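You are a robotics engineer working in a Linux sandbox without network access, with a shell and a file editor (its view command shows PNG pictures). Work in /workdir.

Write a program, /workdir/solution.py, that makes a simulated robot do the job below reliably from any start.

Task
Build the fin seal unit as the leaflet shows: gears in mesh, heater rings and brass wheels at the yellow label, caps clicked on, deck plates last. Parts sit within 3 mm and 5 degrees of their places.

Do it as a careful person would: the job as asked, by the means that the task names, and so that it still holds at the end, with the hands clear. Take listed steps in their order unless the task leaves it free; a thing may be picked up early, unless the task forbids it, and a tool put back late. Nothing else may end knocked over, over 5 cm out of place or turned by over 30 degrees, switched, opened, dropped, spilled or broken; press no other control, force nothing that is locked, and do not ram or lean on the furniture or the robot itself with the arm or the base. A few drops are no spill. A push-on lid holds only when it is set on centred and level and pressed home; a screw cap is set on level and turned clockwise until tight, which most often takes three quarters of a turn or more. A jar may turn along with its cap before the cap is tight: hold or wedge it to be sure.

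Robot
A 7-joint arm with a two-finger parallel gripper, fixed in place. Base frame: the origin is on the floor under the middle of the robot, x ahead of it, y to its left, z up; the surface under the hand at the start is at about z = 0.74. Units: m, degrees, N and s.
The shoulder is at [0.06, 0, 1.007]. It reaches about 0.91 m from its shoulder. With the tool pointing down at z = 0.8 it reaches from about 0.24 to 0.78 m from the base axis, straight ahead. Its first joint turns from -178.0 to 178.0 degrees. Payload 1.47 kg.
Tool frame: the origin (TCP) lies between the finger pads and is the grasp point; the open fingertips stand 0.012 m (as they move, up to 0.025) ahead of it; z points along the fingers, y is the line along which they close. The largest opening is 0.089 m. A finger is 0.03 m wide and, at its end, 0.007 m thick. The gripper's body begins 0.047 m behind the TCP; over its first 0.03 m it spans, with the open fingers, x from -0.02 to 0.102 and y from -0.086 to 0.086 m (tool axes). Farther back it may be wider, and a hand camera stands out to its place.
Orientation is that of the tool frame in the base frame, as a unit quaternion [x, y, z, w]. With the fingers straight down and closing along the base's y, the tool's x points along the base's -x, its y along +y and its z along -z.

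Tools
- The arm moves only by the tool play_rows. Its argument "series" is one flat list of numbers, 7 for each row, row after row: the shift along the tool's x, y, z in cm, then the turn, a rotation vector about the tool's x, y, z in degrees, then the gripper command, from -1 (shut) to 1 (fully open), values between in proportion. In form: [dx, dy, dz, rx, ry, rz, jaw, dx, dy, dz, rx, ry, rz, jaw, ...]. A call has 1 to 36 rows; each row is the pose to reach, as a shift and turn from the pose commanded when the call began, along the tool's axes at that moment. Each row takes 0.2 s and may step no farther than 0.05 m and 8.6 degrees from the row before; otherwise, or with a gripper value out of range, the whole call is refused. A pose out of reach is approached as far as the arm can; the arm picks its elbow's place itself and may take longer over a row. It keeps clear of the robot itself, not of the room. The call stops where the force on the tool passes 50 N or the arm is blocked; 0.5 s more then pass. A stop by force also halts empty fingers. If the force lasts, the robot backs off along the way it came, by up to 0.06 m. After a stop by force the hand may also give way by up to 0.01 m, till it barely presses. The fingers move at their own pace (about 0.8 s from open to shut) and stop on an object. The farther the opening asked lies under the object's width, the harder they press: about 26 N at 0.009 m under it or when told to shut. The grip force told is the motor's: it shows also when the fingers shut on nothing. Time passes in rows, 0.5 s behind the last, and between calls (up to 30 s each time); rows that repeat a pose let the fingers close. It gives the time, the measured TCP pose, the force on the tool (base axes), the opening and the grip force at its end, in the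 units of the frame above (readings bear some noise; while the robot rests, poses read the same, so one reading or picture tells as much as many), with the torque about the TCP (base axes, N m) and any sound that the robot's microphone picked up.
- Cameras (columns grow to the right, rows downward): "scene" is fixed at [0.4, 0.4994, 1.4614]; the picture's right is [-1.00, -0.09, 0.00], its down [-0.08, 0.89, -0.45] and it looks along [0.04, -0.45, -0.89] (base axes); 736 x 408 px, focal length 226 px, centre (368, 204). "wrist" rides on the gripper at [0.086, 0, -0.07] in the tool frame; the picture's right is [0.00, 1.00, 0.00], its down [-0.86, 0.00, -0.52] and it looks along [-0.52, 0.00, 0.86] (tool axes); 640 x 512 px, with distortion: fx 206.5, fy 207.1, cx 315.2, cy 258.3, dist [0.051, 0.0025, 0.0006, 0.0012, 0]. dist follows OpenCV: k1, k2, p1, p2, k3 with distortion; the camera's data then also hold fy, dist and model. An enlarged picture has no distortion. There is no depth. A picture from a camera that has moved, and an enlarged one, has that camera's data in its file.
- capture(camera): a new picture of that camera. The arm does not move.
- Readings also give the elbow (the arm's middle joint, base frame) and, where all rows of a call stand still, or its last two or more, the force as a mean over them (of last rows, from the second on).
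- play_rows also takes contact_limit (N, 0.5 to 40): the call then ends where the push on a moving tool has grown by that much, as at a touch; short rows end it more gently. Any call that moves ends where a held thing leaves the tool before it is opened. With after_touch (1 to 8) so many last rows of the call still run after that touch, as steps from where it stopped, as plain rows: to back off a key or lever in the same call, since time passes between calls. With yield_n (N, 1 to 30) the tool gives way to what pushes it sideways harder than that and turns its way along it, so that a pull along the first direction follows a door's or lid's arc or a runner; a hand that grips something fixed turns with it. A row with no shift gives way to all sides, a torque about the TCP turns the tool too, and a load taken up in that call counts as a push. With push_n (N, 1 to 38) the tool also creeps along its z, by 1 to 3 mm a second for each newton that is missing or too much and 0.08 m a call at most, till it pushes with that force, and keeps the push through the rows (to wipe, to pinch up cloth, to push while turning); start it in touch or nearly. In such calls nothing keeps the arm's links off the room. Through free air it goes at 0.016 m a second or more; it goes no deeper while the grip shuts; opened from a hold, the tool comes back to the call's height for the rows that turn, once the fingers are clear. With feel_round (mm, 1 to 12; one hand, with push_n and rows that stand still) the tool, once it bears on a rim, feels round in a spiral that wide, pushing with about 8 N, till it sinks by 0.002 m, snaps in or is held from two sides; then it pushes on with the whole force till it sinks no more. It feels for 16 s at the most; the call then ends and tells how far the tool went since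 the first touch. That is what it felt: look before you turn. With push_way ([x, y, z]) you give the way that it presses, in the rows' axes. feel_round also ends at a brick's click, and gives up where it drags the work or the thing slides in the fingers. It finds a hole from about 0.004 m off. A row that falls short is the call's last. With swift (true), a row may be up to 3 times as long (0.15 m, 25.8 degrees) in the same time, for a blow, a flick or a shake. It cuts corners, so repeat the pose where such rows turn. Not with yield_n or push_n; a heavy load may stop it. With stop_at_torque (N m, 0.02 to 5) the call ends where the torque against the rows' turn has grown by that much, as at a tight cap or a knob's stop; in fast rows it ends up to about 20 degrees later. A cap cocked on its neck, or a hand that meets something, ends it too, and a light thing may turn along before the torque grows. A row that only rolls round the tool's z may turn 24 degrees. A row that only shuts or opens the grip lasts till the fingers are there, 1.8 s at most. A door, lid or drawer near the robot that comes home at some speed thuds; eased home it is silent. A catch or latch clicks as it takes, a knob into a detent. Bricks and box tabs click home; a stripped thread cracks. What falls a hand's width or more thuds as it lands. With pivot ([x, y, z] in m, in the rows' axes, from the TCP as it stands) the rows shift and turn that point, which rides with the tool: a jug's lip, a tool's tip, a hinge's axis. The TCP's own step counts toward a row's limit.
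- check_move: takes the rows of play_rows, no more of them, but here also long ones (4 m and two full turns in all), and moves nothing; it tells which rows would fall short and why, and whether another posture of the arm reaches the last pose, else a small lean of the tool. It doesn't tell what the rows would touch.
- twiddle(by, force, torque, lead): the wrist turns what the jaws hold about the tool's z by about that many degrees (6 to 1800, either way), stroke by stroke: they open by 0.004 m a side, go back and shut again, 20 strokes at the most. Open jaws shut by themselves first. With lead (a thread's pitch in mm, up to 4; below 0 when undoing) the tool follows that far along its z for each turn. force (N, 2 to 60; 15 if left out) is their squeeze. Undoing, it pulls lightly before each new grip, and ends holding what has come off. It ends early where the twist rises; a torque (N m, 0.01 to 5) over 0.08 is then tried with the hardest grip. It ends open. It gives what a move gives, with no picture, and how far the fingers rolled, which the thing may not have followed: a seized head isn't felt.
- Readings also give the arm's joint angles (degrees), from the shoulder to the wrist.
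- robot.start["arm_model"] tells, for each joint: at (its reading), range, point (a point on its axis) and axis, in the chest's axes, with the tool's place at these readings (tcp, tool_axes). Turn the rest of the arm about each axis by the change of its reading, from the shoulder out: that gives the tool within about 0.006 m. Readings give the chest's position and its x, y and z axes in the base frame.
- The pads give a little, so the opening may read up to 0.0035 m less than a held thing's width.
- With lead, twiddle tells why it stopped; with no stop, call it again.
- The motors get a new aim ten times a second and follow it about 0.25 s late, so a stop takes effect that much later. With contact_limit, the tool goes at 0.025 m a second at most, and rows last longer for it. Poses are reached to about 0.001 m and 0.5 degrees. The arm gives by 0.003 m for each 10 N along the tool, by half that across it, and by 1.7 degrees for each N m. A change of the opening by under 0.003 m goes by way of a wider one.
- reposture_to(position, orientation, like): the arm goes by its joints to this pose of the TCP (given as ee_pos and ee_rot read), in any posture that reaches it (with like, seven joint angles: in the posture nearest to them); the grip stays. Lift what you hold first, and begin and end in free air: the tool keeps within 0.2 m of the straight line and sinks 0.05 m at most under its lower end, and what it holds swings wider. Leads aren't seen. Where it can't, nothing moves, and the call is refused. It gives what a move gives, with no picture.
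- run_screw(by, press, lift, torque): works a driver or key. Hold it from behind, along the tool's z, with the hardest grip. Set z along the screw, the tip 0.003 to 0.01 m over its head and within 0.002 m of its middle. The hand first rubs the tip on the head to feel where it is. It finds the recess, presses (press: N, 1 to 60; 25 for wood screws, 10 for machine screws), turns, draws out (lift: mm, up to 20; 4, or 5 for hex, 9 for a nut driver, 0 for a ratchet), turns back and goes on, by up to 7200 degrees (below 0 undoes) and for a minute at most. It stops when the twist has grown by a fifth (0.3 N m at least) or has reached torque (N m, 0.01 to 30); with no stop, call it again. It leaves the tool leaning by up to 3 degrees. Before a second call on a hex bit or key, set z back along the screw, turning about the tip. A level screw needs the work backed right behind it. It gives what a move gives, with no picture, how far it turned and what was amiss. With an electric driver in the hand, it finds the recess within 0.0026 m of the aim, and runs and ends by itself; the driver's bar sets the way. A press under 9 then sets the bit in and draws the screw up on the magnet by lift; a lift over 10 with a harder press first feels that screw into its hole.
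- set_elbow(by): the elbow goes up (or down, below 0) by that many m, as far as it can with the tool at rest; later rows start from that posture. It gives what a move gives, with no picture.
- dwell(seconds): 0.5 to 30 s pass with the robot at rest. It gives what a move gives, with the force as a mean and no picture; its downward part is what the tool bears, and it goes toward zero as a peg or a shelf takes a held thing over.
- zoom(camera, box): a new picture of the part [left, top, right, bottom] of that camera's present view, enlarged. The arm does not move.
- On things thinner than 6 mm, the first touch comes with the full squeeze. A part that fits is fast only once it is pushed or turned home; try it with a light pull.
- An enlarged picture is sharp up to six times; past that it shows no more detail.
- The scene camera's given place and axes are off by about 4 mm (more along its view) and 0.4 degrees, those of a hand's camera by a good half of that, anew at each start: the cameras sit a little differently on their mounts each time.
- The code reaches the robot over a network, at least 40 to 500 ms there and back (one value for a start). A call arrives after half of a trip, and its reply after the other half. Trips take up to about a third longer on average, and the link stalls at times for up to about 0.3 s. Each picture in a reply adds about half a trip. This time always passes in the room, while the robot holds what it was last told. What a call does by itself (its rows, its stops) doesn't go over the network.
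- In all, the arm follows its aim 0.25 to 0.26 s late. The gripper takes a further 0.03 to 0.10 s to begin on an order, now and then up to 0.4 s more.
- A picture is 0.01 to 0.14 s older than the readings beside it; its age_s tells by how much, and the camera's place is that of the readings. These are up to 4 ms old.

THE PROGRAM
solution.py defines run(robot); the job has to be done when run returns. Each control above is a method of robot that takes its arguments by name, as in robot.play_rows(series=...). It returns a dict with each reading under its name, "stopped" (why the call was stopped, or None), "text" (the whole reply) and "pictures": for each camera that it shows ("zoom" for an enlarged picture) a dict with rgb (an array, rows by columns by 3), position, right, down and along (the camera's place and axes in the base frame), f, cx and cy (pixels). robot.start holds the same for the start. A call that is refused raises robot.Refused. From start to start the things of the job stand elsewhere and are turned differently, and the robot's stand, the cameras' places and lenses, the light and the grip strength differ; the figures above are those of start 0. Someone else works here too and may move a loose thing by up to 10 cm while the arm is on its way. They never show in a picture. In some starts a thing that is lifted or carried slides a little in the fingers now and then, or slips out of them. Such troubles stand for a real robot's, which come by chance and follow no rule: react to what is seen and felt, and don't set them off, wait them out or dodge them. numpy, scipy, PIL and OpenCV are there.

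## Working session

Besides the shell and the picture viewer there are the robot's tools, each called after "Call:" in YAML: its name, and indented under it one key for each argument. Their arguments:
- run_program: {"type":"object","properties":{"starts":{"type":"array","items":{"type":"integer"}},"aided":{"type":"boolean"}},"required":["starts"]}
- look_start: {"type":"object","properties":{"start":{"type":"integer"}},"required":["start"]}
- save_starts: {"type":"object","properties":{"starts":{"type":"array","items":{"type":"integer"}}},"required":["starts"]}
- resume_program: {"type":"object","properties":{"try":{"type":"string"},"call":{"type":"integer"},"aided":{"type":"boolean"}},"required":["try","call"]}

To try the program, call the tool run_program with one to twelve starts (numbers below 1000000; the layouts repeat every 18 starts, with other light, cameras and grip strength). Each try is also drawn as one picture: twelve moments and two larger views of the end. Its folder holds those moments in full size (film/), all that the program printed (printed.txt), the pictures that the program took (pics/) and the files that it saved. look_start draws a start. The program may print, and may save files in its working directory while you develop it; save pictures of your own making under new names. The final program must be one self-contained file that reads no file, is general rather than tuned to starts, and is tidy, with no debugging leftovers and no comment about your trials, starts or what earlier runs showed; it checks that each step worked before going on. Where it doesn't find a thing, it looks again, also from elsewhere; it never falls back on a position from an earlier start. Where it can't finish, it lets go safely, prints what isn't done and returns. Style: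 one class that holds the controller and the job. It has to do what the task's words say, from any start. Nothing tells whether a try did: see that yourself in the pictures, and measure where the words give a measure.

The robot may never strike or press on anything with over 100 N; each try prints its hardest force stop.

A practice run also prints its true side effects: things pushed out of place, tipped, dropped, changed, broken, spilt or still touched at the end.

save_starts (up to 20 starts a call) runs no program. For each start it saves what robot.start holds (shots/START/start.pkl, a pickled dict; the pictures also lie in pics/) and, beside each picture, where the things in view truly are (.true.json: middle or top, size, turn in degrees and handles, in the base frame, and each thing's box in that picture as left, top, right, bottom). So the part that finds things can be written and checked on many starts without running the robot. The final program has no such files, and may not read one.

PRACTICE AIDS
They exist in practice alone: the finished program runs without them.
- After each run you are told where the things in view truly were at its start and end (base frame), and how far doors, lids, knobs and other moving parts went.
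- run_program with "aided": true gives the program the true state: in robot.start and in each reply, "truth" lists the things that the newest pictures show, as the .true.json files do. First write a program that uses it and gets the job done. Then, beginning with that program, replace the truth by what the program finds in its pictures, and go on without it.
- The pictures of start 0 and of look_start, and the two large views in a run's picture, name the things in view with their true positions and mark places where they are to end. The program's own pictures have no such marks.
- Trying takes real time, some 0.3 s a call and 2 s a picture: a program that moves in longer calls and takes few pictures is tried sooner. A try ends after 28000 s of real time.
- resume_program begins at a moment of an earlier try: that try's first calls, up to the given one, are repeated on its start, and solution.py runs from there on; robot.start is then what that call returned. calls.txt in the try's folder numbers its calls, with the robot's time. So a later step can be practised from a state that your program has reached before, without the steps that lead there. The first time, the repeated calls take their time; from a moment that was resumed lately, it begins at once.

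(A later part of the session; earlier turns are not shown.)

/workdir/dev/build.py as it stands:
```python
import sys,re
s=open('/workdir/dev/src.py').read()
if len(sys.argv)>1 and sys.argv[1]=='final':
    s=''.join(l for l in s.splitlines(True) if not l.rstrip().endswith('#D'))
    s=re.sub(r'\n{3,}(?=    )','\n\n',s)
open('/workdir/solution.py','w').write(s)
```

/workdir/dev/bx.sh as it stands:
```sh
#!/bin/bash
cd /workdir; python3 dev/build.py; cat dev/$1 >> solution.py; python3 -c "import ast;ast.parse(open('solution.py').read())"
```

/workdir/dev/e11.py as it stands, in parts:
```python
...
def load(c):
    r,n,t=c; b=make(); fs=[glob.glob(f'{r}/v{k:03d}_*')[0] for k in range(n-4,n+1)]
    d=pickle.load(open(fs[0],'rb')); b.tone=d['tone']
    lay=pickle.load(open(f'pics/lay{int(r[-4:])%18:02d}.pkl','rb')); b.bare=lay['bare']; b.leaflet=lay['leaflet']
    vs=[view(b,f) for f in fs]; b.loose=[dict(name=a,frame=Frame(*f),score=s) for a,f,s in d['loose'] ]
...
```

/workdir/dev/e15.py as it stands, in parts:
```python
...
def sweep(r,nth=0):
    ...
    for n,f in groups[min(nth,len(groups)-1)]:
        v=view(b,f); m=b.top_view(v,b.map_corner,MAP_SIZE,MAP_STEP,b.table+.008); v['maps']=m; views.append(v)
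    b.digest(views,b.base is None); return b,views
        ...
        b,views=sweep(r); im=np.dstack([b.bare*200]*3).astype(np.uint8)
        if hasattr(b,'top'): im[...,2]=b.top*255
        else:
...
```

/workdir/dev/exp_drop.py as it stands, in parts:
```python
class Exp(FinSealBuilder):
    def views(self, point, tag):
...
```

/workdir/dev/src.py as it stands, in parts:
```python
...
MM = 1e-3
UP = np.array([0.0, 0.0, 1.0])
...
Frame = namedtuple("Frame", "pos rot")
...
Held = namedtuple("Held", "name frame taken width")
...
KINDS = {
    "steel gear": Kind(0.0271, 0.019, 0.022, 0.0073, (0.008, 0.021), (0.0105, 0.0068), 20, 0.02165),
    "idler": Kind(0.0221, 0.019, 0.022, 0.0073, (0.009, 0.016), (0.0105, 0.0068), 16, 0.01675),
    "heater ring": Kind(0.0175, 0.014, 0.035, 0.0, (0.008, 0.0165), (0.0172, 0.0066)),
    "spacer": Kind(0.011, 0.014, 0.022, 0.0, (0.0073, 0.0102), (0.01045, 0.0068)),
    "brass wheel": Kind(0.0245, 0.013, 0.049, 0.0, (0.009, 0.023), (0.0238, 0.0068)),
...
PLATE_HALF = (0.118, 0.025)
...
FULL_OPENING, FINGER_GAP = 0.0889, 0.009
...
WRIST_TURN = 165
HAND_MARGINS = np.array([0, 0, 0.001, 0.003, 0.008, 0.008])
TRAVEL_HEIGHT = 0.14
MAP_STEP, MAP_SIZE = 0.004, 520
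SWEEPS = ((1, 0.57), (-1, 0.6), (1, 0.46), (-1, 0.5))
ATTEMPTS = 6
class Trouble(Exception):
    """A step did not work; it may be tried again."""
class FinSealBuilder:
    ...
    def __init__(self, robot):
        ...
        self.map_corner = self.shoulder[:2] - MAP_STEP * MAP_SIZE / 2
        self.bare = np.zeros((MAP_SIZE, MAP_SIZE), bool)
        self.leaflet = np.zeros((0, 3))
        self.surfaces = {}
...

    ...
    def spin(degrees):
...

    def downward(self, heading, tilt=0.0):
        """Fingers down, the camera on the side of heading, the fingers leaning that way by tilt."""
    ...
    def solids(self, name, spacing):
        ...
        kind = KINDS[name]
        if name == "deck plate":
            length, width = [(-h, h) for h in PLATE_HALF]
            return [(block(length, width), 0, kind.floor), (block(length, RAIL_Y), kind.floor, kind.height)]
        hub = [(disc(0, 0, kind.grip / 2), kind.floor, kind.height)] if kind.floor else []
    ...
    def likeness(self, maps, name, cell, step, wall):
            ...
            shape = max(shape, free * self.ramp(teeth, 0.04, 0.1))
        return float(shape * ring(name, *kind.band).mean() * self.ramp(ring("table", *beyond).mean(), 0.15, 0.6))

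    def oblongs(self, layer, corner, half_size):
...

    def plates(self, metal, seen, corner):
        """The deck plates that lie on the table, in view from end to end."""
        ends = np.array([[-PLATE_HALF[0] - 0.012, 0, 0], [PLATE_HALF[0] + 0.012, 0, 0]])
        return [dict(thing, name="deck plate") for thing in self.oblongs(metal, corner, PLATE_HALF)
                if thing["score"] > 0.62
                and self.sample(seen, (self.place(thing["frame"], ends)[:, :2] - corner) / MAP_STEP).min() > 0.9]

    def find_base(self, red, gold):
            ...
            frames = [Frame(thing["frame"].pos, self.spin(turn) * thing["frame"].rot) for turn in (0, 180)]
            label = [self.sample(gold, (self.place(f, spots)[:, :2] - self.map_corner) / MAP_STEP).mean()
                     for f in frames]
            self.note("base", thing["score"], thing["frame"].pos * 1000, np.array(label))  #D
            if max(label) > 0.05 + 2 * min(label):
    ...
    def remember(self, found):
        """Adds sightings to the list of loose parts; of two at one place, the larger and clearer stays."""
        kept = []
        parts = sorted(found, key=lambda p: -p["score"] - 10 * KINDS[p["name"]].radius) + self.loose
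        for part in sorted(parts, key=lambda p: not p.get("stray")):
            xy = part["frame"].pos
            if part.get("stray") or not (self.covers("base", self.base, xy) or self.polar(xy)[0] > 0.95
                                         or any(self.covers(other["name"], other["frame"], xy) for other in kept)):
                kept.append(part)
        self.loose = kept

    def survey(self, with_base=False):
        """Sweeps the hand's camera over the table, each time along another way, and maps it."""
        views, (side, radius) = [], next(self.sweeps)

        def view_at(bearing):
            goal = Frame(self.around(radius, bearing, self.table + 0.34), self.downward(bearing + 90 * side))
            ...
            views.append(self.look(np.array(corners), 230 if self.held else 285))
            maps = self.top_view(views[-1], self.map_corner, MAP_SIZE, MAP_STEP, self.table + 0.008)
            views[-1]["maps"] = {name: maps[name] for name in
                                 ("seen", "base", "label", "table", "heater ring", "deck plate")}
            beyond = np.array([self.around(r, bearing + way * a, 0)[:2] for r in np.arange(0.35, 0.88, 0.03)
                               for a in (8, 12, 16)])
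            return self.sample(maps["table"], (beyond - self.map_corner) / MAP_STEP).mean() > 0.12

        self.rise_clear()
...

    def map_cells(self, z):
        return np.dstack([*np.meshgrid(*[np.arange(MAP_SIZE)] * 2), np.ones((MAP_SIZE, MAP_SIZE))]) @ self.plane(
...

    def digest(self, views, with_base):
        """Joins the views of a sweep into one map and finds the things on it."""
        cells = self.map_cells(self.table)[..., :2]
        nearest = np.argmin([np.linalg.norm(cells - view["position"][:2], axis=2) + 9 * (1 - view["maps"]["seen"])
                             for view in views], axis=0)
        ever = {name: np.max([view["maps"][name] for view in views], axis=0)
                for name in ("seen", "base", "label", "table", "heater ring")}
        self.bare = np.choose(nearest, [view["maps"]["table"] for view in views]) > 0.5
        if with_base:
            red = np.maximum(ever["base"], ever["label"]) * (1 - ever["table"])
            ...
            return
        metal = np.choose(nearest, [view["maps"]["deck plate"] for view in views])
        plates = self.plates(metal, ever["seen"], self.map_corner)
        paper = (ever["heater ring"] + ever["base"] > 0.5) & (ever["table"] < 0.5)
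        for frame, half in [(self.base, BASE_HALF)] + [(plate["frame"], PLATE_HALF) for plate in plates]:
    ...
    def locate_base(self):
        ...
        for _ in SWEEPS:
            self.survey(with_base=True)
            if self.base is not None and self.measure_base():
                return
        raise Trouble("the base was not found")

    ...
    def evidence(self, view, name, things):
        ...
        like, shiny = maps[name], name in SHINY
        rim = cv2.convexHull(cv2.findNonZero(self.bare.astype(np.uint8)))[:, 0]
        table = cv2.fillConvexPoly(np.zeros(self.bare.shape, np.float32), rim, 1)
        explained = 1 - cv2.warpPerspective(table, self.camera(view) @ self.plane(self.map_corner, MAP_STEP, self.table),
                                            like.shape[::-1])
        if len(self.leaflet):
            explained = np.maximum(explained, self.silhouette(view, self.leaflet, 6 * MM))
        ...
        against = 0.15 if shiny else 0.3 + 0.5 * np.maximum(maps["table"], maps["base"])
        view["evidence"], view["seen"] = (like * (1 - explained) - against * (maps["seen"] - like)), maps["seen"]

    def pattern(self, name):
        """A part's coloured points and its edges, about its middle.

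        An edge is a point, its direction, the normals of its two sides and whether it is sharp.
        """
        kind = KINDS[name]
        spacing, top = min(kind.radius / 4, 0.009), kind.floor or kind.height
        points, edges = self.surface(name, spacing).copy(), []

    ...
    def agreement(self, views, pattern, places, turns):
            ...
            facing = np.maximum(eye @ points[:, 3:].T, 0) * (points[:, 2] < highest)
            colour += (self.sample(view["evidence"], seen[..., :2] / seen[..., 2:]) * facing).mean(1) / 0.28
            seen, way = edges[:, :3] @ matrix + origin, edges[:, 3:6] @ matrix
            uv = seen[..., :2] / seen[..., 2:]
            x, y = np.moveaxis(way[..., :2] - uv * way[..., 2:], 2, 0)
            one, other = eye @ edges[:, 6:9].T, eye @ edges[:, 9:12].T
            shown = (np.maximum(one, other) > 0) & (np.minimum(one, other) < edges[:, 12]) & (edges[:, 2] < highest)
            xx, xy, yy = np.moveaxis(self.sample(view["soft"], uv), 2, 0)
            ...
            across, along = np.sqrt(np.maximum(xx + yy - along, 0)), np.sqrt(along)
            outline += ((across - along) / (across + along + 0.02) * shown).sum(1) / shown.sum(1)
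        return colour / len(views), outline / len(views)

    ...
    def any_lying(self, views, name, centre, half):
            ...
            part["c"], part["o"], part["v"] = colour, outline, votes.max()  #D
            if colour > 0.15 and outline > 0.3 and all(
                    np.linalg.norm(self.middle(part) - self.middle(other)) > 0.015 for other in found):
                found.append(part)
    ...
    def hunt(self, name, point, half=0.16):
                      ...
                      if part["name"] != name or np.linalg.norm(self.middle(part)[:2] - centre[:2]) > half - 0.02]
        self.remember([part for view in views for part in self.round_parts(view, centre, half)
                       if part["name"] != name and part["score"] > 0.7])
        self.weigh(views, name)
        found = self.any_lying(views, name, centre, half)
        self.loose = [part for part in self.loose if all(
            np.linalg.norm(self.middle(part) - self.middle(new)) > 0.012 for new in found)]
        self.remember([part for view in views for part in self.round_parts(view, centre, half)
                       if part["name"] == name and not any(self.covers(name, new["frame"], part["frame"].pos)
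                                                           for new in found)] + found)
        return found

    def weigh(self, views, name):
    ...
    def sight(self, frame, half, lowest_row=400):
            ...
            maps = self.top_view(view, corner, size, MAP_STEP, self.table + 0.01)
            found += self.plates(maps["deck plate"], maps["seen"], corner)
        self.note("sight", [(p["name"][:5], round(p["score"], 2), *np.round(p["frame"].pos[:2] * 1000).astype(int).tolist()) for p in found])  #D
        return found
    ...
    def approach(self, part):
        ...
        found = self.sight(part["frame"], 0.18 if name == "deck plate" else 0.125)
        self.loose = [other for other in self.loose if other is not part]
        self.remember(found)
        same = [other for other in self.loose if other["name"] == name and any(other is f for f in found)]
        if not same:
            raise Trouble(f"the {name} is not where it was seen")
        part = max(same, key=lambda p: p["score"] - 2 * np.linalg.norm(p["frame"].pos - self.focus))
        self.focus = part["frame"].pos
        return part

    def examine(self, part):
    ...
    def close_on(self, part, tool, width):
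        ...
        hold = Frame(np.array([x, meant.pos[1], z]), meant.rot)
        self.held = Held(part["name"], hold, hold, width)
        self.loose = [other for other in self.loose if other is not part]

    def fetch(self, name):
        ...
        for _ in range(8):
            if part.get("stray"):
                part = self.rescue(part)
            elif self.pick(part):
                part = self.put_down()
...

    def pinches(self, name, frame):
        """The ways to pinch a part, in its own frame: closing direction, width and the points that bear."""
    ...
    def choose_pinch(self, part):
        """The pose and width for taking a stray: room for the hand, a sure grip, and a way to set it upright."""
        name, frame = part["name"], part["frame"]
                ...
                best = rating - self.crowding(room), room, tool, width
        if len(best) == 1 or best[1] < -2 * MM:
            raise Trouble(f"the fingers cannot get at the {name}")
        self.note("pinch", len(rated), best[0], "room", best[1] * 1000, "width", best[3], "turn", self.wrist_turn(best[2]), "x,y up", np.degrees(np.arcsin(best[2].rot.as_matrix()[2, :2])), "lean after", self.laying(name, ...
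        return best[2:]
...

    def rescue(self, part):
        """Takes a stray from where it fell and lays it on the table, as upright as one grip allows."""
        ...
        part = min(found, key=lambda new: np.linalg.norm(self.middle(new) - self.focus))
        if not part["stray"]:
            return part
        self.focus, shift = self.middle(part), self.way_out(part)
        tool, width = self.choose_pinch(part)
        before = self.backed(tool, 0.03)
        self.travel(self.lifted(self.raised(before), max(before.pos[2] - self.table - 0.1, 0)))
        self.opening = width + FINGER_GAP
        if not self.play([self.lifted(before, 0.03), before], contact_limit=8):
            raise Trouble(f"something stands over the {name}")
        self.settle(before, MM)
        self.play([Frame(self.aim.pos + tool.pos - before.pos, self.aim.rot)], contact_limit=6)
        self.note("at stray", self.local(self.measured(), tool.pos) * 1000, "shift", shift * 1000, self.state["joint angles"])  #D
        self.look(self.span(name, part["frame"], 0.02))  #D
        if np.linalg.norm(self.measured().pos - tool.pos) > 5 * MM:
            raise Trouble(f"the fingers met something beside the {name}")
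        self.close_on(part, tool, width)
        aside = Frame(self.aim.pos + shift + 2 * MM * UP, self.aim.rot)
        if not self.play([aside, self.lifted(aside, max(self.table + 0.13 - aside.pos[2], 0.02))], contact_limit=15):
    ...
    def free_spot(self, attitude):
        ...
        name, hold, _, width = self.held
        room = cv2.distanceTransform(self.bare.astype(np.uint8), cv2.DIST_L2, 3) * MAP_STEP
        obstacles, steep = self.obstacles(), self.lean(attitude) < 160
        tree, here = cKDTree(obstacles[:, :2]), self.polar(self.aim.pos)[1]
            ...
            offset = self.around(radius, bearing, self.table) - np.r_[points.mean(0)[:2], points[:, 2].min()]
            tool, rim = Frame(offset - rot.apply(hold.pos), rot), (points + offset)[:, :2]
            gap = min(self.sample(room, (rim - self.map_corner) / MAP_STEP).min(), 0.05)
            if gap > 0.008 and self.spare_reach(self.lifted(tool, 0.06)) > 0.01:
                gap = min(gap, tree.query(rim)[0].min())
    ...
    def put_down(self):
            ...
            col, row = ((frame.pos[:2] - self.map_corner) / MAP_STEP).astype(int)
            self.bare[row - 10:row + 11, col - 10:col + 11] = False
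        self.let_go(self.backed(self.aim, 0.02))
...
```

```bash
cd /workdir && cp dev/src.py dev/src_v3.py && cat > /tmp/p1.py <<'E'
s=open('/workdir/dev/src.py').read()
def rep(a,b,n=1):
    global s
    assert s.count(a)==n,(s.count(a),a)
    s=s.replace(a,b)
rep("""        self.bare = np.zeros((MAP_SIZE, MAP_SIZE), bool)
""","""        self.bare = np.zeros((MAP_SIZE, MAP_SIZE), np.uint8)
        self.tabletop = np.zeros((MAP_SIZE, MAP_SIZE), np.float32)
""")
rep("""        return float(shape * ring(name, *kind.band).mean() * self.ramp(ring("table", *beyond).mean(), 0.15, 0.6))
""","""        score = float(shape * ring(name, *kind.band).mean() * self.ramp(ring("table", *beyond).mean(), 0.15, 0.6))
        return max(score, 0) ** 0.5 if name == "idler" else score
""")
rep('''    def plates(self, metal, seen, corner):
        """The deck plates that lie on the table, in view from end to end."""
        ends = np.array([[-PLATE_HALF[0] - 0.012, 0, 0], [PLATE_HALF[0] + 0.012, 0, 0]])
        return [dict(thing, name="deck plate") for thing in self.oblongs(metal, corner, PLATE_HALF)
                if thing["score"] > 0.62
                and self.sample(seen, (self.place(thing["frame"], ends)[:, :2] - corner) / MAP_STEP).min() > 0.9]
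''','''    def plates(self, views, metal, corner):
        """The deck plates that lie on the table, each measured in the nearest picture that shows all of it."""
        name, found = "deck plate", []
        for thing in self.oblongs(metal, corner, PLATE_HALF):
            outline = self.place(thing["frame"], self.rectangle(*[(-h, h) for h in PLATE_HALF], 0, 0.03)[:, :3])
            whole = [view for view in views if self.sample(self.past_hand(view), self.project(view, outline)).mean() > 0.85]
            if thing["score"] > 0.55 and whole:
                view = min(whole, key=lambda view: np.linalg.norm(view["position"] - thing["frame"].pos))
                frame, share = self.measure(view, name, thing["frame"])
                if share > 0.6:
                    found.append({"name": name, "frame": frame, "score": thing["score"]})
        return found
''')
rep('''        kept = []
        parts = sorted(found, key=lambda p: -p["score"] - 10 * KINDS[p["name"]].radius) + self.loose
        for part in sorted(parts, key=lambda p: not p.get("stray")):
            xy = part["frame"].pos
            if part.get("stray") or not (self.covers("base", self.base, xy) or self.polar(xy)[0] > 0.95
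                                         or any(self.covers(other["name"], other["frame"], xy) for other in kept)):
                kept.append(part)
        self.loose = kept
''','''        kept = []
        for part in sorted(found + self.loose,
                           key=lambda p: (not p.get("stray"), -p["score"] - 10 * KINDS[p["name"]].radius)):
            xy = part["frame"].pos
            on_table = self.polar(xy)[0] < 0.95 and self.on_map(self.tabletop, xy[None])[0] > 0.5
            taken = [("base", self.base)] + [(other["name"], other["frame"]) for other in kept if not other.get("stray")]
            if part.get("stray") or on_table and not any(self.covers(*thing, xy) for thing in taken) and all(
                    np.linalg.norm(self.middle(part) - self.middle(other)) > 0.012 for other in kept):
                kept.append(part)
        self.loose = kept

    def on_map(self, layer, points):
        return self.sample(layer, (points[:, :2] - self.map_corner) / MAP_STEP)
''')
rep('''            label = [self.sample(gold, (self.place(f, spots)[:, :2] - self.map_corner) / MAP_STEP).mean()
                     for f in frames]
''','''            label = [self.on_map(gold, self.place(frame, spots)).mean() for frame in frames]
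''')
rep('''            maps = self.top_view(views[-1], self.map_corner, MAP_SIZE, MAP_STEP, self.table + 0.008)
            views[-1]["maps"] = {name: maps[name] for name in
                                 ("seen", "base", "label", "table", "heater ring", "deck plate")}
            beyond = np.array([self.around(r, bearing + way * a, 0)[:2] for r in np.arange(0.35, 0.88, 0.03)
                               for a in (8, 12, 16)])
            return self.sample(maps["table"], (beyond - self.map_corner) / MAP_STEP).mean() > 0.12
''','''            beyond = [self.around(r, bearing + way * a, 0) for r in np.arange(0.35, 0.88, 0.03) for a in (8, 12, 16)]
            return self.on_map(self.table_maps(views[-1])["table"], np.array(beyond)).mean() > 0.12
''')
rep('''    def map_cells(self, z):''','''    def table_maps(self, view):
        return self.top_view(view, self.map_corner, MAP_SIZE, MAP_STEP, self.table + 0.008)

    def map_cells(self, z):''')
rep('''    def digest(self, views, with_base):
        """Joins the views of a sweep into one map and finds the things on it."""
        cells = self.map_cells(self.table)[..., :2]
        nearest = np.argmin([np.linalg.norm(cells - view["position"][:2], axis=2) + 9 * (1 - view["maps"]["seen"])
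                             for view in views], axis=0)
        ever = {name: np.max([view["maps"][name] for view in views], axis=0)
                for name in ("seen", "base", "label", "table", "heater ring")}
        self.bare = np.choose(nearest, [view["maps"]["table"] for view in views]) > 0.5
''','''    def digest(self, views, with_base=False):
        """Joins the views of a sweep into one map and finds the things on it."""
        cells, maps = self.map_cells(self.table)[..., :2], [self.table_maps(view) for view in views]
        nearest = np.argmin([np.linalg.norm(cells - view["position"][:2], axis=2) + 9 * (1 - layers["seen"])
                             for view, layers in zip(views, maps)], axis=0)
        ever = {name: np.max([layers[name] for layers in maps], axis=0) for name in maps[0]}
        bare = (np.choose(nearest, [layers["table"] for layers in maps]) > 0.5).astype(np.uint8)
        wide = cv2.findNonZero(cv2.morphologyEx(bare, cv2.MORPH_OPEN, np.ones((9, 9), np.uint8)))
        if wide is None:
            raise Trouble("the table is not in view")
        self.bare, self.tabletop = bare, cv2.fillConvexPoly(0 * self.tabletop, cv2.convexHull(wide), 1)
''')
rep('''        metal = np.choose(nearest, [view["maps"]["deck plate"] for view in views])
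        plates = self.plates(metal, ever["seen"], self.map_corner)
''','''        plates = self.plates(views, np.choose(nearest, [layers["deck plate"] for layers in maps]), self.map_corner)
''')
rep('''            self.survey(with_base=True)
            if self.base is not None and self.measure_base():
                return
''','''            views = self.survey(with_base=True)
            if self.base is not None and self.measure_base():
                # The camera's seat is known now, so the same pictures give truer places.
                self.loose = [part for part in self.loose if part.get("stray")]
                self.digest(views)
                return
''')
rep('''        rim = cv2.convexHull(cv2.findNonZero(self.bare.astype(np.uint8)))[:, 0]
        table = cv2.fillConvexPoly(np.zeros(self.bare.shape, np.float32), rim, 1)
        explained = 1 - cv2.warpPerspective(table, self.camera(view) @ self.plane(self.map_corner, MAP_STEP, self.table),
                                            like.shape[::-1])
''','''        matrix = self.camera(view) @ self.plane(self.map_corner, MAP_STEP, self.table)
        explained = 1 - cv2.warpPerspective(self.tabletop, matrix, like.shape[::-1])
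''')
rep('''        view["evidence"], view["seen"] = (like * (1 - explained) - against * (maps["seen"] - like)), maps["seen"]
''','''        view["evidence"], view["seen"] = (like * (1 - explained) - against * (maps["seen"] - like)), maps["seen"]
        view["depth"] = self.depth(view, np.vstack([self.shell(*thing, 2 * MM) for thing in things]))

    def depth(self, view, points):
        """For each pixel, how far off the nearest of the points is."""
        depth, away = np.ones(view["rgb"].shape[:2], np.float32), (points - view["position"]) @ view["axes"][2]
        col, row = np.clip(self.project(view, points).round(), 0, np.subtract(depth.shape[::-1], 1)).astype(int).T
        np.minimum.at(depth, (row, col), away)
        return cv2.erode(depth, np.ones((int(0.01 * view["f"]) | 1,) * 2, np.uint8))
''')
rep('''            colour += (self.sample(view["evidence"], seen[..., :2] / seen[..., 2:]) * facing).mean(1) / 0.28
''','''            uv = seen[..., :2] / seen[..., 2:]
            facing *= seen[..., 2] < self.sample(view["depth"], uv) + 5 * MM
            colour += (self.sample(view["evidence"], uv) * facing).mean(1) / 0.28
''')
rep('''* shown).sum(1) / shown.sum(1)
''','''* shown).sum(1) / (shown.sum(1) + 1e-9)
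''')
rep('''            if colour > 0.15 and outline > 0.3 and all(
''','''            if outline > (0.3 if colour > 0.15 else 0.5) and all(
''')
rep('''            found += self.plates(maps["deck plate"], maps["seen"], corner)
''','''            found += self.plates([view], maps["deck plate"], corner)
''')
rep('''        self.loose = [other for other in self.loose if other is not part]
        self.remember(found)
        same = [other for other in self.loose if other["name"] == name and any(other is f for f in found)]
        if not same:
            raise Trouble(f"the {name} is not where it was seen")
        part = max(same, key=lambda p: p["score"] - 2 * np.linalg.norm(p["frame"].pos - self.focus))
        self.focus = part["frame"].pos
        return part
''','''        self.forget(part)
        self.remember(found)
        same = [other for other in self.loose if other["name"] == name and not other.get("stray") and any(
            seen["name"] == name and self.covers(name, other["frame"], seen["frame"].pos) for seen in found)]
        if not same:
            raise Trouble(f"the {name} is not where it was seen")
        part = max(same, key=lambda p: p["score"] - 5 * np.linalg.norm(p["frame"].pos - self.focus))
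        self.focus = part["frame"].pos
        return part
''')
rep('''    def on_map(self, layer, points):''','''    def forget(self, part):
        self.loose = [other for other in self.loose if other is not part]

    def on_map(self, layer, points):''')
rep('''        self.held = Held(part["name"], hold, hold, width)
        self.loose = [other for other in self.loose if other is not part]
''','''        self.held = Held(part["name"], hold, hold, width)
        self.forget(part)
''')
rep('''                self.loose = [other for other in self.loose if other is not part]
                return True
''','''                self.forget(part)
                return True
''')
rep('''        self.loose = [part for part in self.loose if all(
            np.linalg.norm(self.middle(part) - self.middle(new)) > 0.012 for new in found)]
        self.remember([part for view in views for part in self.round_parts(view, centre, half)
                       if part["name"] == name and not any(self.covers(name, new["frame"], part["frame"].pos)
                                                           for new in found)] + found)
        return found
''','''        self.loose = [part for part in self.loose + [part for part in plain if part["name"] == name]
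                      if all(np.linalg.norm(self.middle(part) - self.middle(new)) > 0.015 for new in found)]
        self.remember(found)
        return found
''')
rep('''        self.remember([part for view in views for part in self.round_parts(view, centre, half)
                       if part["name"] != name and part["score"] > 0.7])
''','''        plain = [part for view in views for part in self.round_parts(view, centre, half) if part["score"] > 0.7]
        self.remember([part for part in plain if part["name"] != name])
''')
rep('''        room = cv2.distanceTransform(self.bare.astype(np.uint8), cv2.DIST_L2, 3) * MAP_STEP
''','''        room = cv2.distanceTransform(self.bare, cv2.DIST_L2, 3) * MAP_STEP
''')
rep('''            tool, rim = Frame(offset - rot.apply(hold.pos), rot), (points + offset)[:, :2]
            gap = min(self.sample(room, (rim - self.map_corner) / MAP_STEP).min(), 0.05)
''','''            tool, rim = Frame(offset - rot.apply(hold.pos), rot), (points + offset)[:, :2]
            gap = min(self.on_map(room, rim).min(), 0.05)
''')
rep("col - 10:col + 11] = False","col - 10:col + 11] = 0")
# crowded parts and the push
rep('''            if part.get("stray"):
                part = self.rescue(part)
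''','''            if self.is_awkward(part):
                part = self.rescue(part)
''')
rep('''    def pinches(self, name, frame):''','''    def is_awkward(self, part):
        """Whether the usual grip won't do: the part is a stray or hemmed in, or that grip has failed on it."""
        name, frame = part["name"], part["frame"]
        if part.get("stray") or len(self.failed_at(self.middle(part))) > 1:
            return True
        tool = self.grasp(name, frame, *self.choose_grasp(part))
        self.note("finger room", 1000 * self.clearances(tool, KINDS[name].grip + 0.012, self.obstacles(part)))  #D
        return self.clearances(tool, KINDS[name].grip + 0.012, self.obstacles(part))[:2].min() < 1.5 * MM

    def pinches(self, name, frame):''')
rep('''        """The pose and width for taking a stray: room for the hand, a sure grip, and a way to set it upright."""''',
'''        """A pose and width for taking a stray, if any: room for the hand, a sure grip, a way to set it upright."""''')
rep('''        if len(best) == 1 or best[1] < -2 * MM:
            raise Trouble(f"the fingers cannot get at the {name}")
''','''        if len(best) == 1 or best[1] < -MM or len(tried) % 4 == 3:
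            return None
''')
rep('''        if not part["stray"]:
            return part
        self.focus, shift = self.middle(part), self.way_out(part)
        tool, width = self.choose_pinch(part)
        before = self.backed(tool, 0.03)
        self.travel(self.lifted(self.raised(before), max(before.pos[2] - self.table - 0.1, 0)))
        self.opening = width + FINGER_GAP
        if not self.play([self.lifted(before, 0.03), before], contact_limit=8):
            raise Trouble(f"something stands over the {name}")
        self.settle(before, MM)
        self.play([Frame(self.aim.pos + tool.pos - before.pos, self.aim.rot)], contact_limit=6)
        self.note("at stray", self.local(self.measured(), tool.pos) * 1000, "shift", shift * 1000, self.state["joint angles"])  #D
        self.look(self.span(name, part["frame"], 0.02))  #D
        if np.linalg.norm(self.measured().pos - tool.pos) > 5 * MM:
            raise Trouble(f"the fingers met something beside the {name}")
        self.close_on(part, tool, width)
''','''        self.focus = self.middle(part)
        if not self.is_awkward(part):
            return part
        pinch, shift = self.choose_pinch(part), self.way_out(part)
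        if pinch is None:
            return self.nudge(part)
        tool, width = pinch
        self.reach_in(part, tool, width + FINGER_GAP)
        self.close_on(part, tool, width)
''')
rep('''    def rescue(self, part):''','''    def reach_in(self, part, tool, opening):
        """Brings the fingers gently down their own length to a pose beside the part."""
        before = self.backed(tool, 0.03)
        self.travel(self.lifted(self.raised(before), max(before.pos[2] - self.table - 0.1, 0)))
        self.opening = opening
        if not self.play([self.lifted(before, 0.03), before], contact_limit=8):
            raise Trouble(f"something stands over the {part['name']}")
        self.settle(before, MM)
        self.play([Frame(self.aim.pos + tool.pos - before.pos, self.aim.rot)], contact_limit=6)
        self.note("at stray", self.local(self.measured(), tool.pos) * 1000, self.state["joint angles"])  #D
        self.look(self.span(part["name"], part["frame"], 0.02))  #D
        if np.linalg.norm(self.measured().pos - tool.pos) > 5 * MM:
            raise Trouble(f"the fingers met something beside the {part['name']}")

    def pushes(self, part, obstacles):
        """Ways to push a part into the open with one finger: the tool's first pose, the opening and the shift."""
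        middle, shell = self.middle(part), self.shell(part["name"], part["frame"])
        tree = cKDTree(obstacles[obstacles[:, 2] > shell[:, 2].min() + 4 * MM])

        def freedom(bearing):
            gaps = tree.query(middle + np.outer(np.linspace(0.01, PUSH, 9), self.spin(bearing).apply([1, 0, 0])))[0]
            return gaps.min() + 0.3 * min(gaps[-1], 0.03)

        for bearing in sorted(np.arange(0, 360, 15) + self.yaw(self.base.rot), key=freedom)[-8:]:
            way, across = self.spin(bearing).apply(np.eye(3)[:2])
            for turn, opening, side, aside in itertools.product(
                    (0, 90, 180, 270), (0.0, 0.03, 0.06, FULL_OPENING), (-1, 1), np.arange(-4, 5, 2) * MM):
                half = 0.015 if turn % 180 == 0 else 0.004 + 0.008 * (opening == 0)
                tip = middle - way * (((middle - shell) @ way).max() + half + 4 * MM) + aside * across - 2 * MM * UP
                rot = self.downward(bearing + turn)
                tool = Frame(tip - rot.apply([0, side * (opening / 2 + 0.004), self.fingertip(opening)]), rot)
                if abs(self.wrist_turn(tool)) < WRIST_TURN and self.spare_reach(self.lifted(tool, 0.03)) > 0:
                    yield freedom(bearing) - 0.3 * abs(aside), tool, opening, PUSH * way

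    def nudge(self, part):
        """Pushes a part that the fingers cannot get round out into the open."""
        obstacles = self.obstacles(part)
        obstacles = obstacles[np.linalg.norm(obstacles - self.middle(part), axis=1) < 0.3]
        shell, tried, best = self.shell(part["name"], part["frame"]), self.failed_at(self.middle(part)), (-np.inf,)
        for rating, tool, opening, shift in sorted(self.pushes(part, obstacles), key=lambda push: -push[0]):
            rating -= 0.005 * sum(np.linalg.norm(tool.pos[:2] - before.pos[:2]) < 0.01 for before in tried)
            room = min(self.clearances(tool, opening, shell).min(), 3 * MM)
            for share in (0, 0.5, 1, 0.25, 0.75):
                if room > -MM and rating + 4 * room > best[0]:
                    room = min(room, self.clearances(Frame(tool.pos + share * shift, tool.rot), opening, obstacles).min())
            if room > -MM and rating + 4 * room > best[0]:
                best = rating + 4 * room, tool, opening, shift
        if len(best) == 1:
            raise Trouble(f"the fingers cannot get at the {part['name']}")
        _, tool, opening, shift = best
        self.note("nudge", best[0] * 1000, self.local(self.base, tool.pos) * 1000, self.yaw(tool.rot) - self.yaw(self.base.rot), opening, self.base.rot.inv().apply(shift) * 1000)  #D
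        self.failures.append((self.focus, tool))
        self.reach_in(part, tool, opening)
        self.play([Frame(self.aim.pos + shift, self.aim.rot)], contact_limit=8)
        self.look(self.span(part["name"], part["frame"], 0.06))  #D
        self.play([Frame(self.aim.pos - 0.04 * shift, self.aim.rot)])
        self.rise_clear()
        part.update(frame=Frame(part["frame"].pos + 0.8 * shift, part["frame"].rot), stray=True)
        return part

    def rescue(self, part):''')
rep("TRAVEL_HEIGHT = 0.14\n","TRAVEL_HEIGHT = 0.14\nPUSH = 0.05\n")
rep('''        if name == "deck plate":
            self.examine(part)
        heading, tilt''','''        heading, tilt''')
open('/workdir/dev/src.py','w').write(s)
E
python3 /tmp/p1.py && python3 - <<'E'
s=open('/workdir/dev/e15.py').read()
s=s.replace("v=view(b,f); m=b.top_view(v,b.map_corner,MAP_SIZE,MAP_STEP,b.table+.008); v['maps']=m; views.append(v)","views.append(view(b,f))")
s=s.replace("hasattr(b,'top'): im[...,2]=b.top*255","1: im[...,2]=b.tabletop*255; print(r[-2:],' '.join(p['name'][:3]+'%d'%(100*p['score']) for p in b.loose),flush=True)")
open('/workdir/dev/e15.py','w').write(s)
E
python3 dev/e15.py '016_*'
```

```text
54 dec88 dec86 ste100 ste100 ste99 ste99 bra99 bra99 gre96 gre95 hea99 hea99 idl90 spa99 spa99 cap98 cap97 cap96 cap95
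55 dec89 dec89 ste100 ste99 ste99 ste99 bra98 bra97 gre92 hea99 hea99 gre92 idl88 spa99 spa99 cap99 cap96 cap94 cap93
56 dec89 dec88 ste100 ste99 ste99 ste99 bra99 bra98 gre95 gre95 hea99 hea99 idl91 spa99 spa99 cap98 cap98 cap94 cap91
57 dec90 dec88 ste100 ste100 ste99 ste99 bra99 bra98 gre94 hea99 hea99 gre91 idl90 spa99 spa98 cap98 cap97 cap97 cap96
58 dec89 dec88 ste100 ste100 ste100 ste100 bra99 bra98 gre97 gre93 hea99 hea99 idl92 spa99 spa99 cap98 cap97 cap97 cap96
59 dec90 dec87 ste100 ste99 ste99 ste99 bra99 bra99 gre97 gre96 hea99 hea99 spa99 spa99 cap98 cap98 cap98 cap96 idl83
60 dec90 dec86 ste100 ste100 ste99 ste98 bra99 bra99 gre97 gre96 hea99 hea98 idl90 spa99 spa99 cap97 cap96 cap94 cap94
61 dec88 dec84 ste100 ste99 ste99 ste99 bra99 gre98 bra98 gre97 idl95 hea99 hea99 spa99 spa99 cap99 cap97 cap97 cap93
62 dec90 dec87 ste100 ste99 ste99 ste98 bra99 bra99 gre97 gre93 hea99 hea99 idl92 spa99 spa99 cap99 cap98 cap98 cap98
63 dec90 dec86 ste100 ste99 ste99 ste99 bra99 bra99 gre96 gre95 hea99 hea99 spa99 idl88 spa99 cap98 cap98 cap96 cap96
64 dec88 dec84 ste100 ste99 ste99 ste99 bra99 bra99 gre96 gre94 hea99 hea99 idl88 spa99 cap99 spa99 cap99 cap97 cap93
65 dec87 dec87 ste100 ste99 ste99 bra98 bra98 gre96 gre95 hea99 hea99 spa99 spa99 idl88 cap97 cap97 cap97 cap93 ste58
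```

```bash
cd /workdir && cat > dev/e18.py <<'E'
from e15 import *
# usage: run firstview name  -> hunts in 4 saved views and plans
r='runs/'+sys.argv[1]; name=sys.argv[3].replace('_',' '); b,_=sweep(r); 
for k0 in map(int,sys.argv[2].split(',')):
    vs=[view(b,glob.glob(f'{r}/v{k:03d}_*')[0]) for k in range(k0,k0+4)]
    gone=[s.name for s in b.done]; b.loose=[p for p in b.loose if p['name']!=name and p['name'] not in gone]
    c=np.mean([v['position'] for v in vs],0); b.log=sys.stdout; t=time.time(); b.weigh(vs,name); found=b.any_lying(vs,name,c,.16); print(time.time()-t)
    for p in found:
        if not p['stray']: continue
        print(b.local(b.base,b.middle(p))*1000, b.base.rot.inv().apply(p['frame'].rot.apply(UP)))
        t=time.time(); pin=b.choose_pinch(p); print('pinch',pin is not None,time.time()-t)
        def stop(*a): raise Trouble('stub')
        b.reach_in=stop
        try: b.nudge(p)
        except Trouble as e: print(e,time.time()-t)
        b.failures=[]
E
python3 dev/e18.py 016_start62 104,108 cap
python3 - <<'E'
s=open('/workdir/dev/e11.py').read()
s=s.replace("b.bare=lay['bare']; b.leaflet=lay['leaflet']","b.bare=lay['bare'].astype(np.uint8); b.leaflet=lay['leaflet']; b.tabletop=cv2.fillConvexPoly(0*b.tabletop,cv2.convexHull(cv2.findNonZero(cv2.morphologyEx(b.bare,cv2.MORPH_OPEN,np.ones((9,9),np.uint8)))),1)")
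open('/workdir/dev/e11.py','w').write(s)
E
python3 dev/e11.py _unit_ | cut -c1-200
```

```text
[0s p0] lying cap 0.56713206 0.179 0.29 [682.15  58.75 769.81] lean 73.211 True
6.4663896560668945
[0s p0] lying cap 0.4874159 0.197 0.397 [681.9   56.77 767.74] lean 90.572 True
[0s p0] lying cap 0.3022647 -0.056 0.079 [ 629.2  -191.07  868.78] lean 118.587 True
11.326087236404419
[-90.79681004  35.81237155  28.11965311] [ 0.99668065 -0.08079606 -0.00998378]
pinch False 4.300962924957275
the fingers cannot get at the cap 10.094655513763428
1000:95 U green  22s [c0.44 o0.67 v0.47 z6 t0/180 e1.2]
1000:123 U cap 13s [c0.48 o0.66 v0.67 z71 t2]
1001:25 U steel  22s [c0.65 o0.47 v0.78 z28 t177/180 e1.3]
1001:53 U heater 13s [c0.20 o0.49 v0.50 z36 t90/90 e0.6]
1002:135 U green  22s [c0.81 o0.68 v0.63 z19 t24/22 e1.6] [c0.49 o0.71 v0.50 z6 t0/180 e1.3]
1003:42 U steel  13s [c0.54 o0.44 v0.76 z31 t152/153 e0.5]
1003:72 U cap 25s [c0.54 o0.62 v0.84 z27 t1] [c0.49 o0.52 v0.37 z7 t0]
1004:133 U cap 24s [c0.45 o0.55 v0.36 z12 t98]
1004:159 U deck p 26s [c0.77 o0.54 v0.94 z19 t24/23 e1.4]
1005:107 U green  2s 
1005:134 U cap 13s [c0.40 o0.66 v0.70 z8 t179]
1006:37 U steel  10s [c0.69 o0.36 v0.76 z27 t0/0 e0.9]
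1006:62 U brass  10s [c0.82 o0.66 v0.86 z6 t0/0 e1.9]
1008:50 U steel  11s [c0.52 o0.40 v0.73 z41 t38/35 e0.7]
1008:74 U brass  23s [c0.31 o0.59 v0.58 z46 t28/155 e1.4]
1009:80 U spacer 37s [c0.60 o0.39 v0.82 z11 t82/90 e2.3]
1009:107 U green  12s [c0.45 o0.68 v0.51 z26 t4/176 e1.0]
1010:36 U steel  13s [c0.61 o0.47 v0.74 z31 t143/145 e0.5]
1010:57 U deck p 52s [c0.61 o0.45 v0.83 z53 t71] [c0.17 o0.40 v0.40 z76 t75/51 e10.6]
1011:129 U cap 14s [c0.37 o0.37 v0.68 z25 t176]
1011:155 U deck p 29s [c0.72 o0.45 v0.94 z19 t21/21 e0.9]
```

```bash
cd /workdir && cat > dev/exp_hand.py <<'E'


class Exp(FinSealBuilder):
    def probe(self, tag, x, y, turn, opening, lowest=0.020):
        rot = self.base.rot * self.downward(turn)
        def at(z):
            return Frame(self.place(self.base, [x, y, z + self.fingertip(opening)]), rot)
        self.opening = opening
        self.travel(self.raised(at(0.1)))
        self.settle(at(0.09), 0.4 * MM)
        self.rise(lowest - 0.09, contact_limit=4)
        p = self.local(self.base, self.measured().pos) * 1000
        print(tag, "open", round(self.state["width"] * 1000, 1), "x", round(p[0], 1), "y", round(p[1], 1), "tip below post top", round(80 - p[2] + 1000 * self.fingertip(opening), 1), "stopped" if self.state["stopped"] else "free", flush=True)
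        self.rise_clear()

    def build(self):
        self.locate_base()
        sx = 1
        best = min(((t, s) for t in (90, 270) for s in (1, -1)), key=lambda ts: abs(self.wrist_turn(Frame(self.base.pos, self.base.rot * self.downward(ts[0])))) + 100 * self.polar(self.place(self.base, [0, 0.046 * ts[1], 0]))[0])
        turn, sy = best
        for opening in (0.0, 0.03, 0.06):
            for d in (7.5, 9, 11, 13, 16, 19, 22, 26, 30, 35, 40):
                self.probe(f"outer d={d}", 0.1096 + opening / 2 + d * MM, 0.047 * sy, turn, opening)
        for opening in (0.02, 0.03, 0.045, 0.06, 0.085):
            for gap in (1.5, 4, 8, 14):
                if gap * MM + 0.0112 < opening - 0.001:
                    self.probe(f"inner gap={gap}", 0.0984 - gap * MM + opening / 2, 0.047 * sy, turn, opening)
        t2 = min((0, 180), key=lambda t: 0 if t == 0 else 1)
        for opening in (0.0, 0.03):
            for d in (13, 14.5, 16, 17.5, 19, 21):
                self.probe(f"side d={d}", 0.1096 + d * MM, 0.047 * sy + (opening / 2) * sy, t2, opening)
        self.withdraw()


def run(robot):
    Exp(robot).build()
E
dev/bx.sh exp_hand.py
```

```text
(no output)
```

Call:
run_program:
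  starts: [1]

```text
start 1: the program ran to its end; ended at 617 s after 432 calls; force stops 0; side effects: none; picture: runs/017_start1/film.png
truly, at the start (base frame, m): fin seal base middle [0.6, -0.05, 0.783], turned -90.0 degrees; steel gear middle [0.439, 0.155, 0.749], turned -126.0 degrees; plain spacer middle [0.558, 0.366, 0.747], turned 157.0 degrees; green pulling wheel middle [0.431, -0.213, 0.746], turned 178.0 degrees; steel gear middle [0.432, 0.255, 0.749], turned -91.0 degrees; plain spacer middle [0.708, 0.202, 0.747], turned -45.0 degrees; green pulling wheel middle [0.553, -0.255, 0.746], turned -165.0 degrees; steel gear middle [0.552, 0.135, 0.749], turned 80.0 degrees; heater ring middle [0.381, -0.454, 0.747], turned 171.0 degrees; brass sealing wheel middle [0.412, -0.317, 0.746], turned -90.0 degrees; steel gear middle [0.535, 0.242, 0.749], turned -169.0 degrees; heater ring middle [0.448, -0.491, 0.747], turned -88.0 degrees; brass sealing wheel middle [0.567, -0.331, 0.746], turned -107.0 degrees; nylon idler gear middle [0.718, 0.096, 0.749], turned 115.0 degrees; deck plate middle [0.387, -0.05, 0.75], turned -88.0 degrees; deck plate middle [0.476, -0.05, 0.75], turned -90.0 degrees
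truly, at the end (base frame, m): fin seal base middle [0.6, -0.05, 0.783], turned -90.0 degrees; steel gear middle [0.439, 0.155, 0.749], turned -126.0 degrees; plain spacer middle [0.558, 0.366, 0.747], turned 157.0 degrees; green pulling wheel middle [0.431, -0.213, 0.746], turned 178.0 degrees; steel gear middle [0.432, 0.255, 0.749], turned -91.0 degrees; plain spacer middle [0.708, 0.202, 0.747], turned -45.0 degrees; green pulling wheel middle [0.553, -0.255, 0.746], turned -165.0 degrees; steel gear middle [0.552, 0.135, 0.749], turned 80.0 degrees; heater ring middle [0.381, -0.454, 0.747], turned 171.0 degrees; brass sealing wheel middle [0.412, -0.317, 0.746], turned -90.0 degrees; steel gear middle [0.535, 0.242, 0.749], turned -169.0 degrees; heater ring middle [0.448, -0.491, 0.747], turned -88.0 degrees; brass sealing wheel middle [0.567, -0.331, 0.746], turned -107.0 degrees; nylon idler gear middle [0.718, 0.096, 0.749], turned 115.0 degrees; deck plate middle [0.387, -0.05, 0.75], turned -88.0 degrees; deck plate middle [0.476, -0.05, 0.75], turned -90.0 degrees
16 open 59.6 x 158.0 y -47.7 tip below post top 44.1 stopped
outer d=19 open 59.6 x 160.7 y -46.5 tip below post top 47.1 stopped
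outer d=22 open 59.6 x 162.9 y -45.2 tip below post top 48.8 stopped
outer d=26 open 60.2 x 164.7 y -46.6 tip below post top 50.7 stopped
outer d=30 open 60.2 x 170.5 y -47.1 tip below post top 56.5 stopped
outer d=35 open 60.2 x 175.8 y -48.2 tip below post top 59.8 free
outer d=40 open 60.2 x 180.0 y -46.1 tip below post top 59.8 free
inner gap=1.5 open 19.9 x 107.8 y -47.4 tip below post top 22.6 stopped
inner gap=4 open 19.9 x 104.2 y -46.5 tip below post top 59.4 free
inner gap=1.5 open 30.2 x 110.1 y -47.0 tip below post top 60.4 free
inner gap=4 open 30.2 x 109.8 y -48.8 tip below post top 62.1 free
inner gap=8 open 30.2 x 106.5 y -46.2 tip below post top 59.7 free
inner gap=14 open 30.2 x 98.2 y -48.4 tip below post top 60.6 free
inner gap=1.5 open 44.8 x 119.2 y -48.0 tip below post top 60.5 free
inner gap=4 open 44.8 x 117.0 y -46.3 tip below post top 60.8 free
inner gap=8 open 44.8 x 114.3 y -47.8 tip below post top 59.0 free
inner gap=14 open 44.8 x 106.3 y -47.6 tip below post top 60.3 free
inner gap=1.5 open 60.1 x 127.2 y -46.5 tip below post top 59.1 free
inner gap=4 open 60.1 x 123.7 y -46.6 tip below post top 60.2 free
inner gap=8 open 60.1 x 120.8 y -47.6 tip below post top 60.3 free
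inner gap=14 open 60.1 x 113.3 y -48.2 tip below post top 60.0 free
inner gap=1.5 open 85.1 x 138.7 y -46.7 tip below post top 53.2 stopped
inner gap=4 open 84.7 x 135.9 y -48.1 tip below post top 53.3 stopped
inner gap=8 open 84.7 x 133.5 y -46.1 tip below post top 52.9 stopped
inner gap=14 open 84.7 x 126.7 y -48.3 tip below post top 52.7 stopped
side d=13 open 0.0 x 122.7 y -47.3 tip below post top -0.3 stopped
side d=14.5 open 0.0 x 124.0 y -47.4 tip below post top -0.5 stopped
side d=16 open 0.0 x 126.1 y -48.5 tip below post top 47.6 stopped
side d=17.5 open 0.0 x 127.5 y -48.0 tip below post top 60.0 free
side d=19 open 0.0 x 127.5 y -47.9 tip below post top 60.7 free
side d=21 open 0.0 x 129.8 y -47.6 tip below post top 60.0 free
side d=13 open 29.9 x 122.3 y -61.2 tip below post top -0.5 stopped
side d=14.5 open 29.9 x 124.6 y -61.8 tip below post top -0.5 stopped
side d=16 open 29.9 x 127.4 y -61.5 tip below post top 61.8 free
side d=17.5 open 29.9 x 126.3 y -62.5 tip below post top 59.4 free
side d=19 open 29.9 x 129.6 y -60.4 tip below post top 60.0 free
side d=21 open 29.9 x 129.4 y -62.7 tip below post top 59.0 free
```

```bash
cd /workdir && grep outer runs/017_start1/printed.txt | awk '{printf "open %s dist %.1f depth %s %s\n",$4,$6-109.6-$4/2,$13,$14}'; f=$(ls runs/017_start1/film/* | sed -n 5p); echo $f; python3 -c "
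from PIL import Image;import glob
fs=sorted(glob.glob('runs/017_start1/film/*'));print(fs,Image.open(fs[0]).size)"
```

```text
open 0.0 dist 7.8 depth 7.6 stopped
open 0.0 dist 8.0 depth 7.6 stopped
open 0.0 dist 11.7 depth 7.5 stopped
open 0.0 dist 12.5 depth 7.6 stopped
open 0.0 dist 18.2 depth 44.5 stopped
open 0.0 dist 21.5 depth 47.7 stopped
open 0.0 dist 27.8 depth 54.6 stopped
open 0.0 dist 28.0 depth 55.0 stopped
open 0.0 dist 30.4 depth 55.5 stopped
open 0.0 dist 35.0 depth 56.4 stopped
open 0.0 dist 40.7 depth 58.1 stopped
open 29.9 dist 7.1 depth -0.1 stopped
open 29.9 dist 9.5 depth 7.6 stopped
open 29.9 dist 11.5 depth 7.3 stopped
open 29.9 dist 13.6 depth 7.4 stopped
open 29.4 dist 16.5 depth 41.4 stopped
open 29.5 dist 22.3 depth 47.9 stopped
open 29.8 dist 23.4 depth 49.4 stopped
open 29.5 dist 26.6 depth 51.9 stopped
open 29.8 dist 31.9 depth 56.9 stopped
open 29.8 dist 35.0 depth 58.5 stopped
open 29.8 dist 39.4 depth 59.1 free
open 59.7 dist 8.4 depth 7.3 stopped
open 60.1 dist 8.7 depth 7.7 stopped
open 60.1 dist 11.4 depth 8.0 stopped
open 60.1 dist 13.0 depth 7.7 stopped
open 59.6 dist 18.6 depth 44.1 stopped
open 59.6 dist 21.3 depth 47.1 stopped
open 59.6 dist 23.5 depth 48.8 stopped
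open 60.2 dist 25.0 depth 50.7 stopped
open 60.2 dist 30.8 depth 56.5 stopped
open 60.2 dist 36.1 depth 59.8 free
open 60.2 dist 40.3 depth 59.8 free
runs/017_start1/film/04_126s.png
['runs/017_start1/film/00_0s.png', 'runs/017_start1/film/01_40s.png', 'runs/017_start1/film/02_76s.png', 'runs/017_start1/film/03_98s.png', 'runs/017_start1/film/04_126s.png', 'runs/017_start1/film/05_161s.png', 'runs/017_start1/film/06_214s.png', 'runs/017_start1/film/07_266s.png', 'runs/017_start1/film/08_329s.png', 'runs/017_start1/film/09_408s.png', 'runs/017_start1/film/10_503s.png', 'runs/017_start1/film/11_617s.png'] (640, 400)
```

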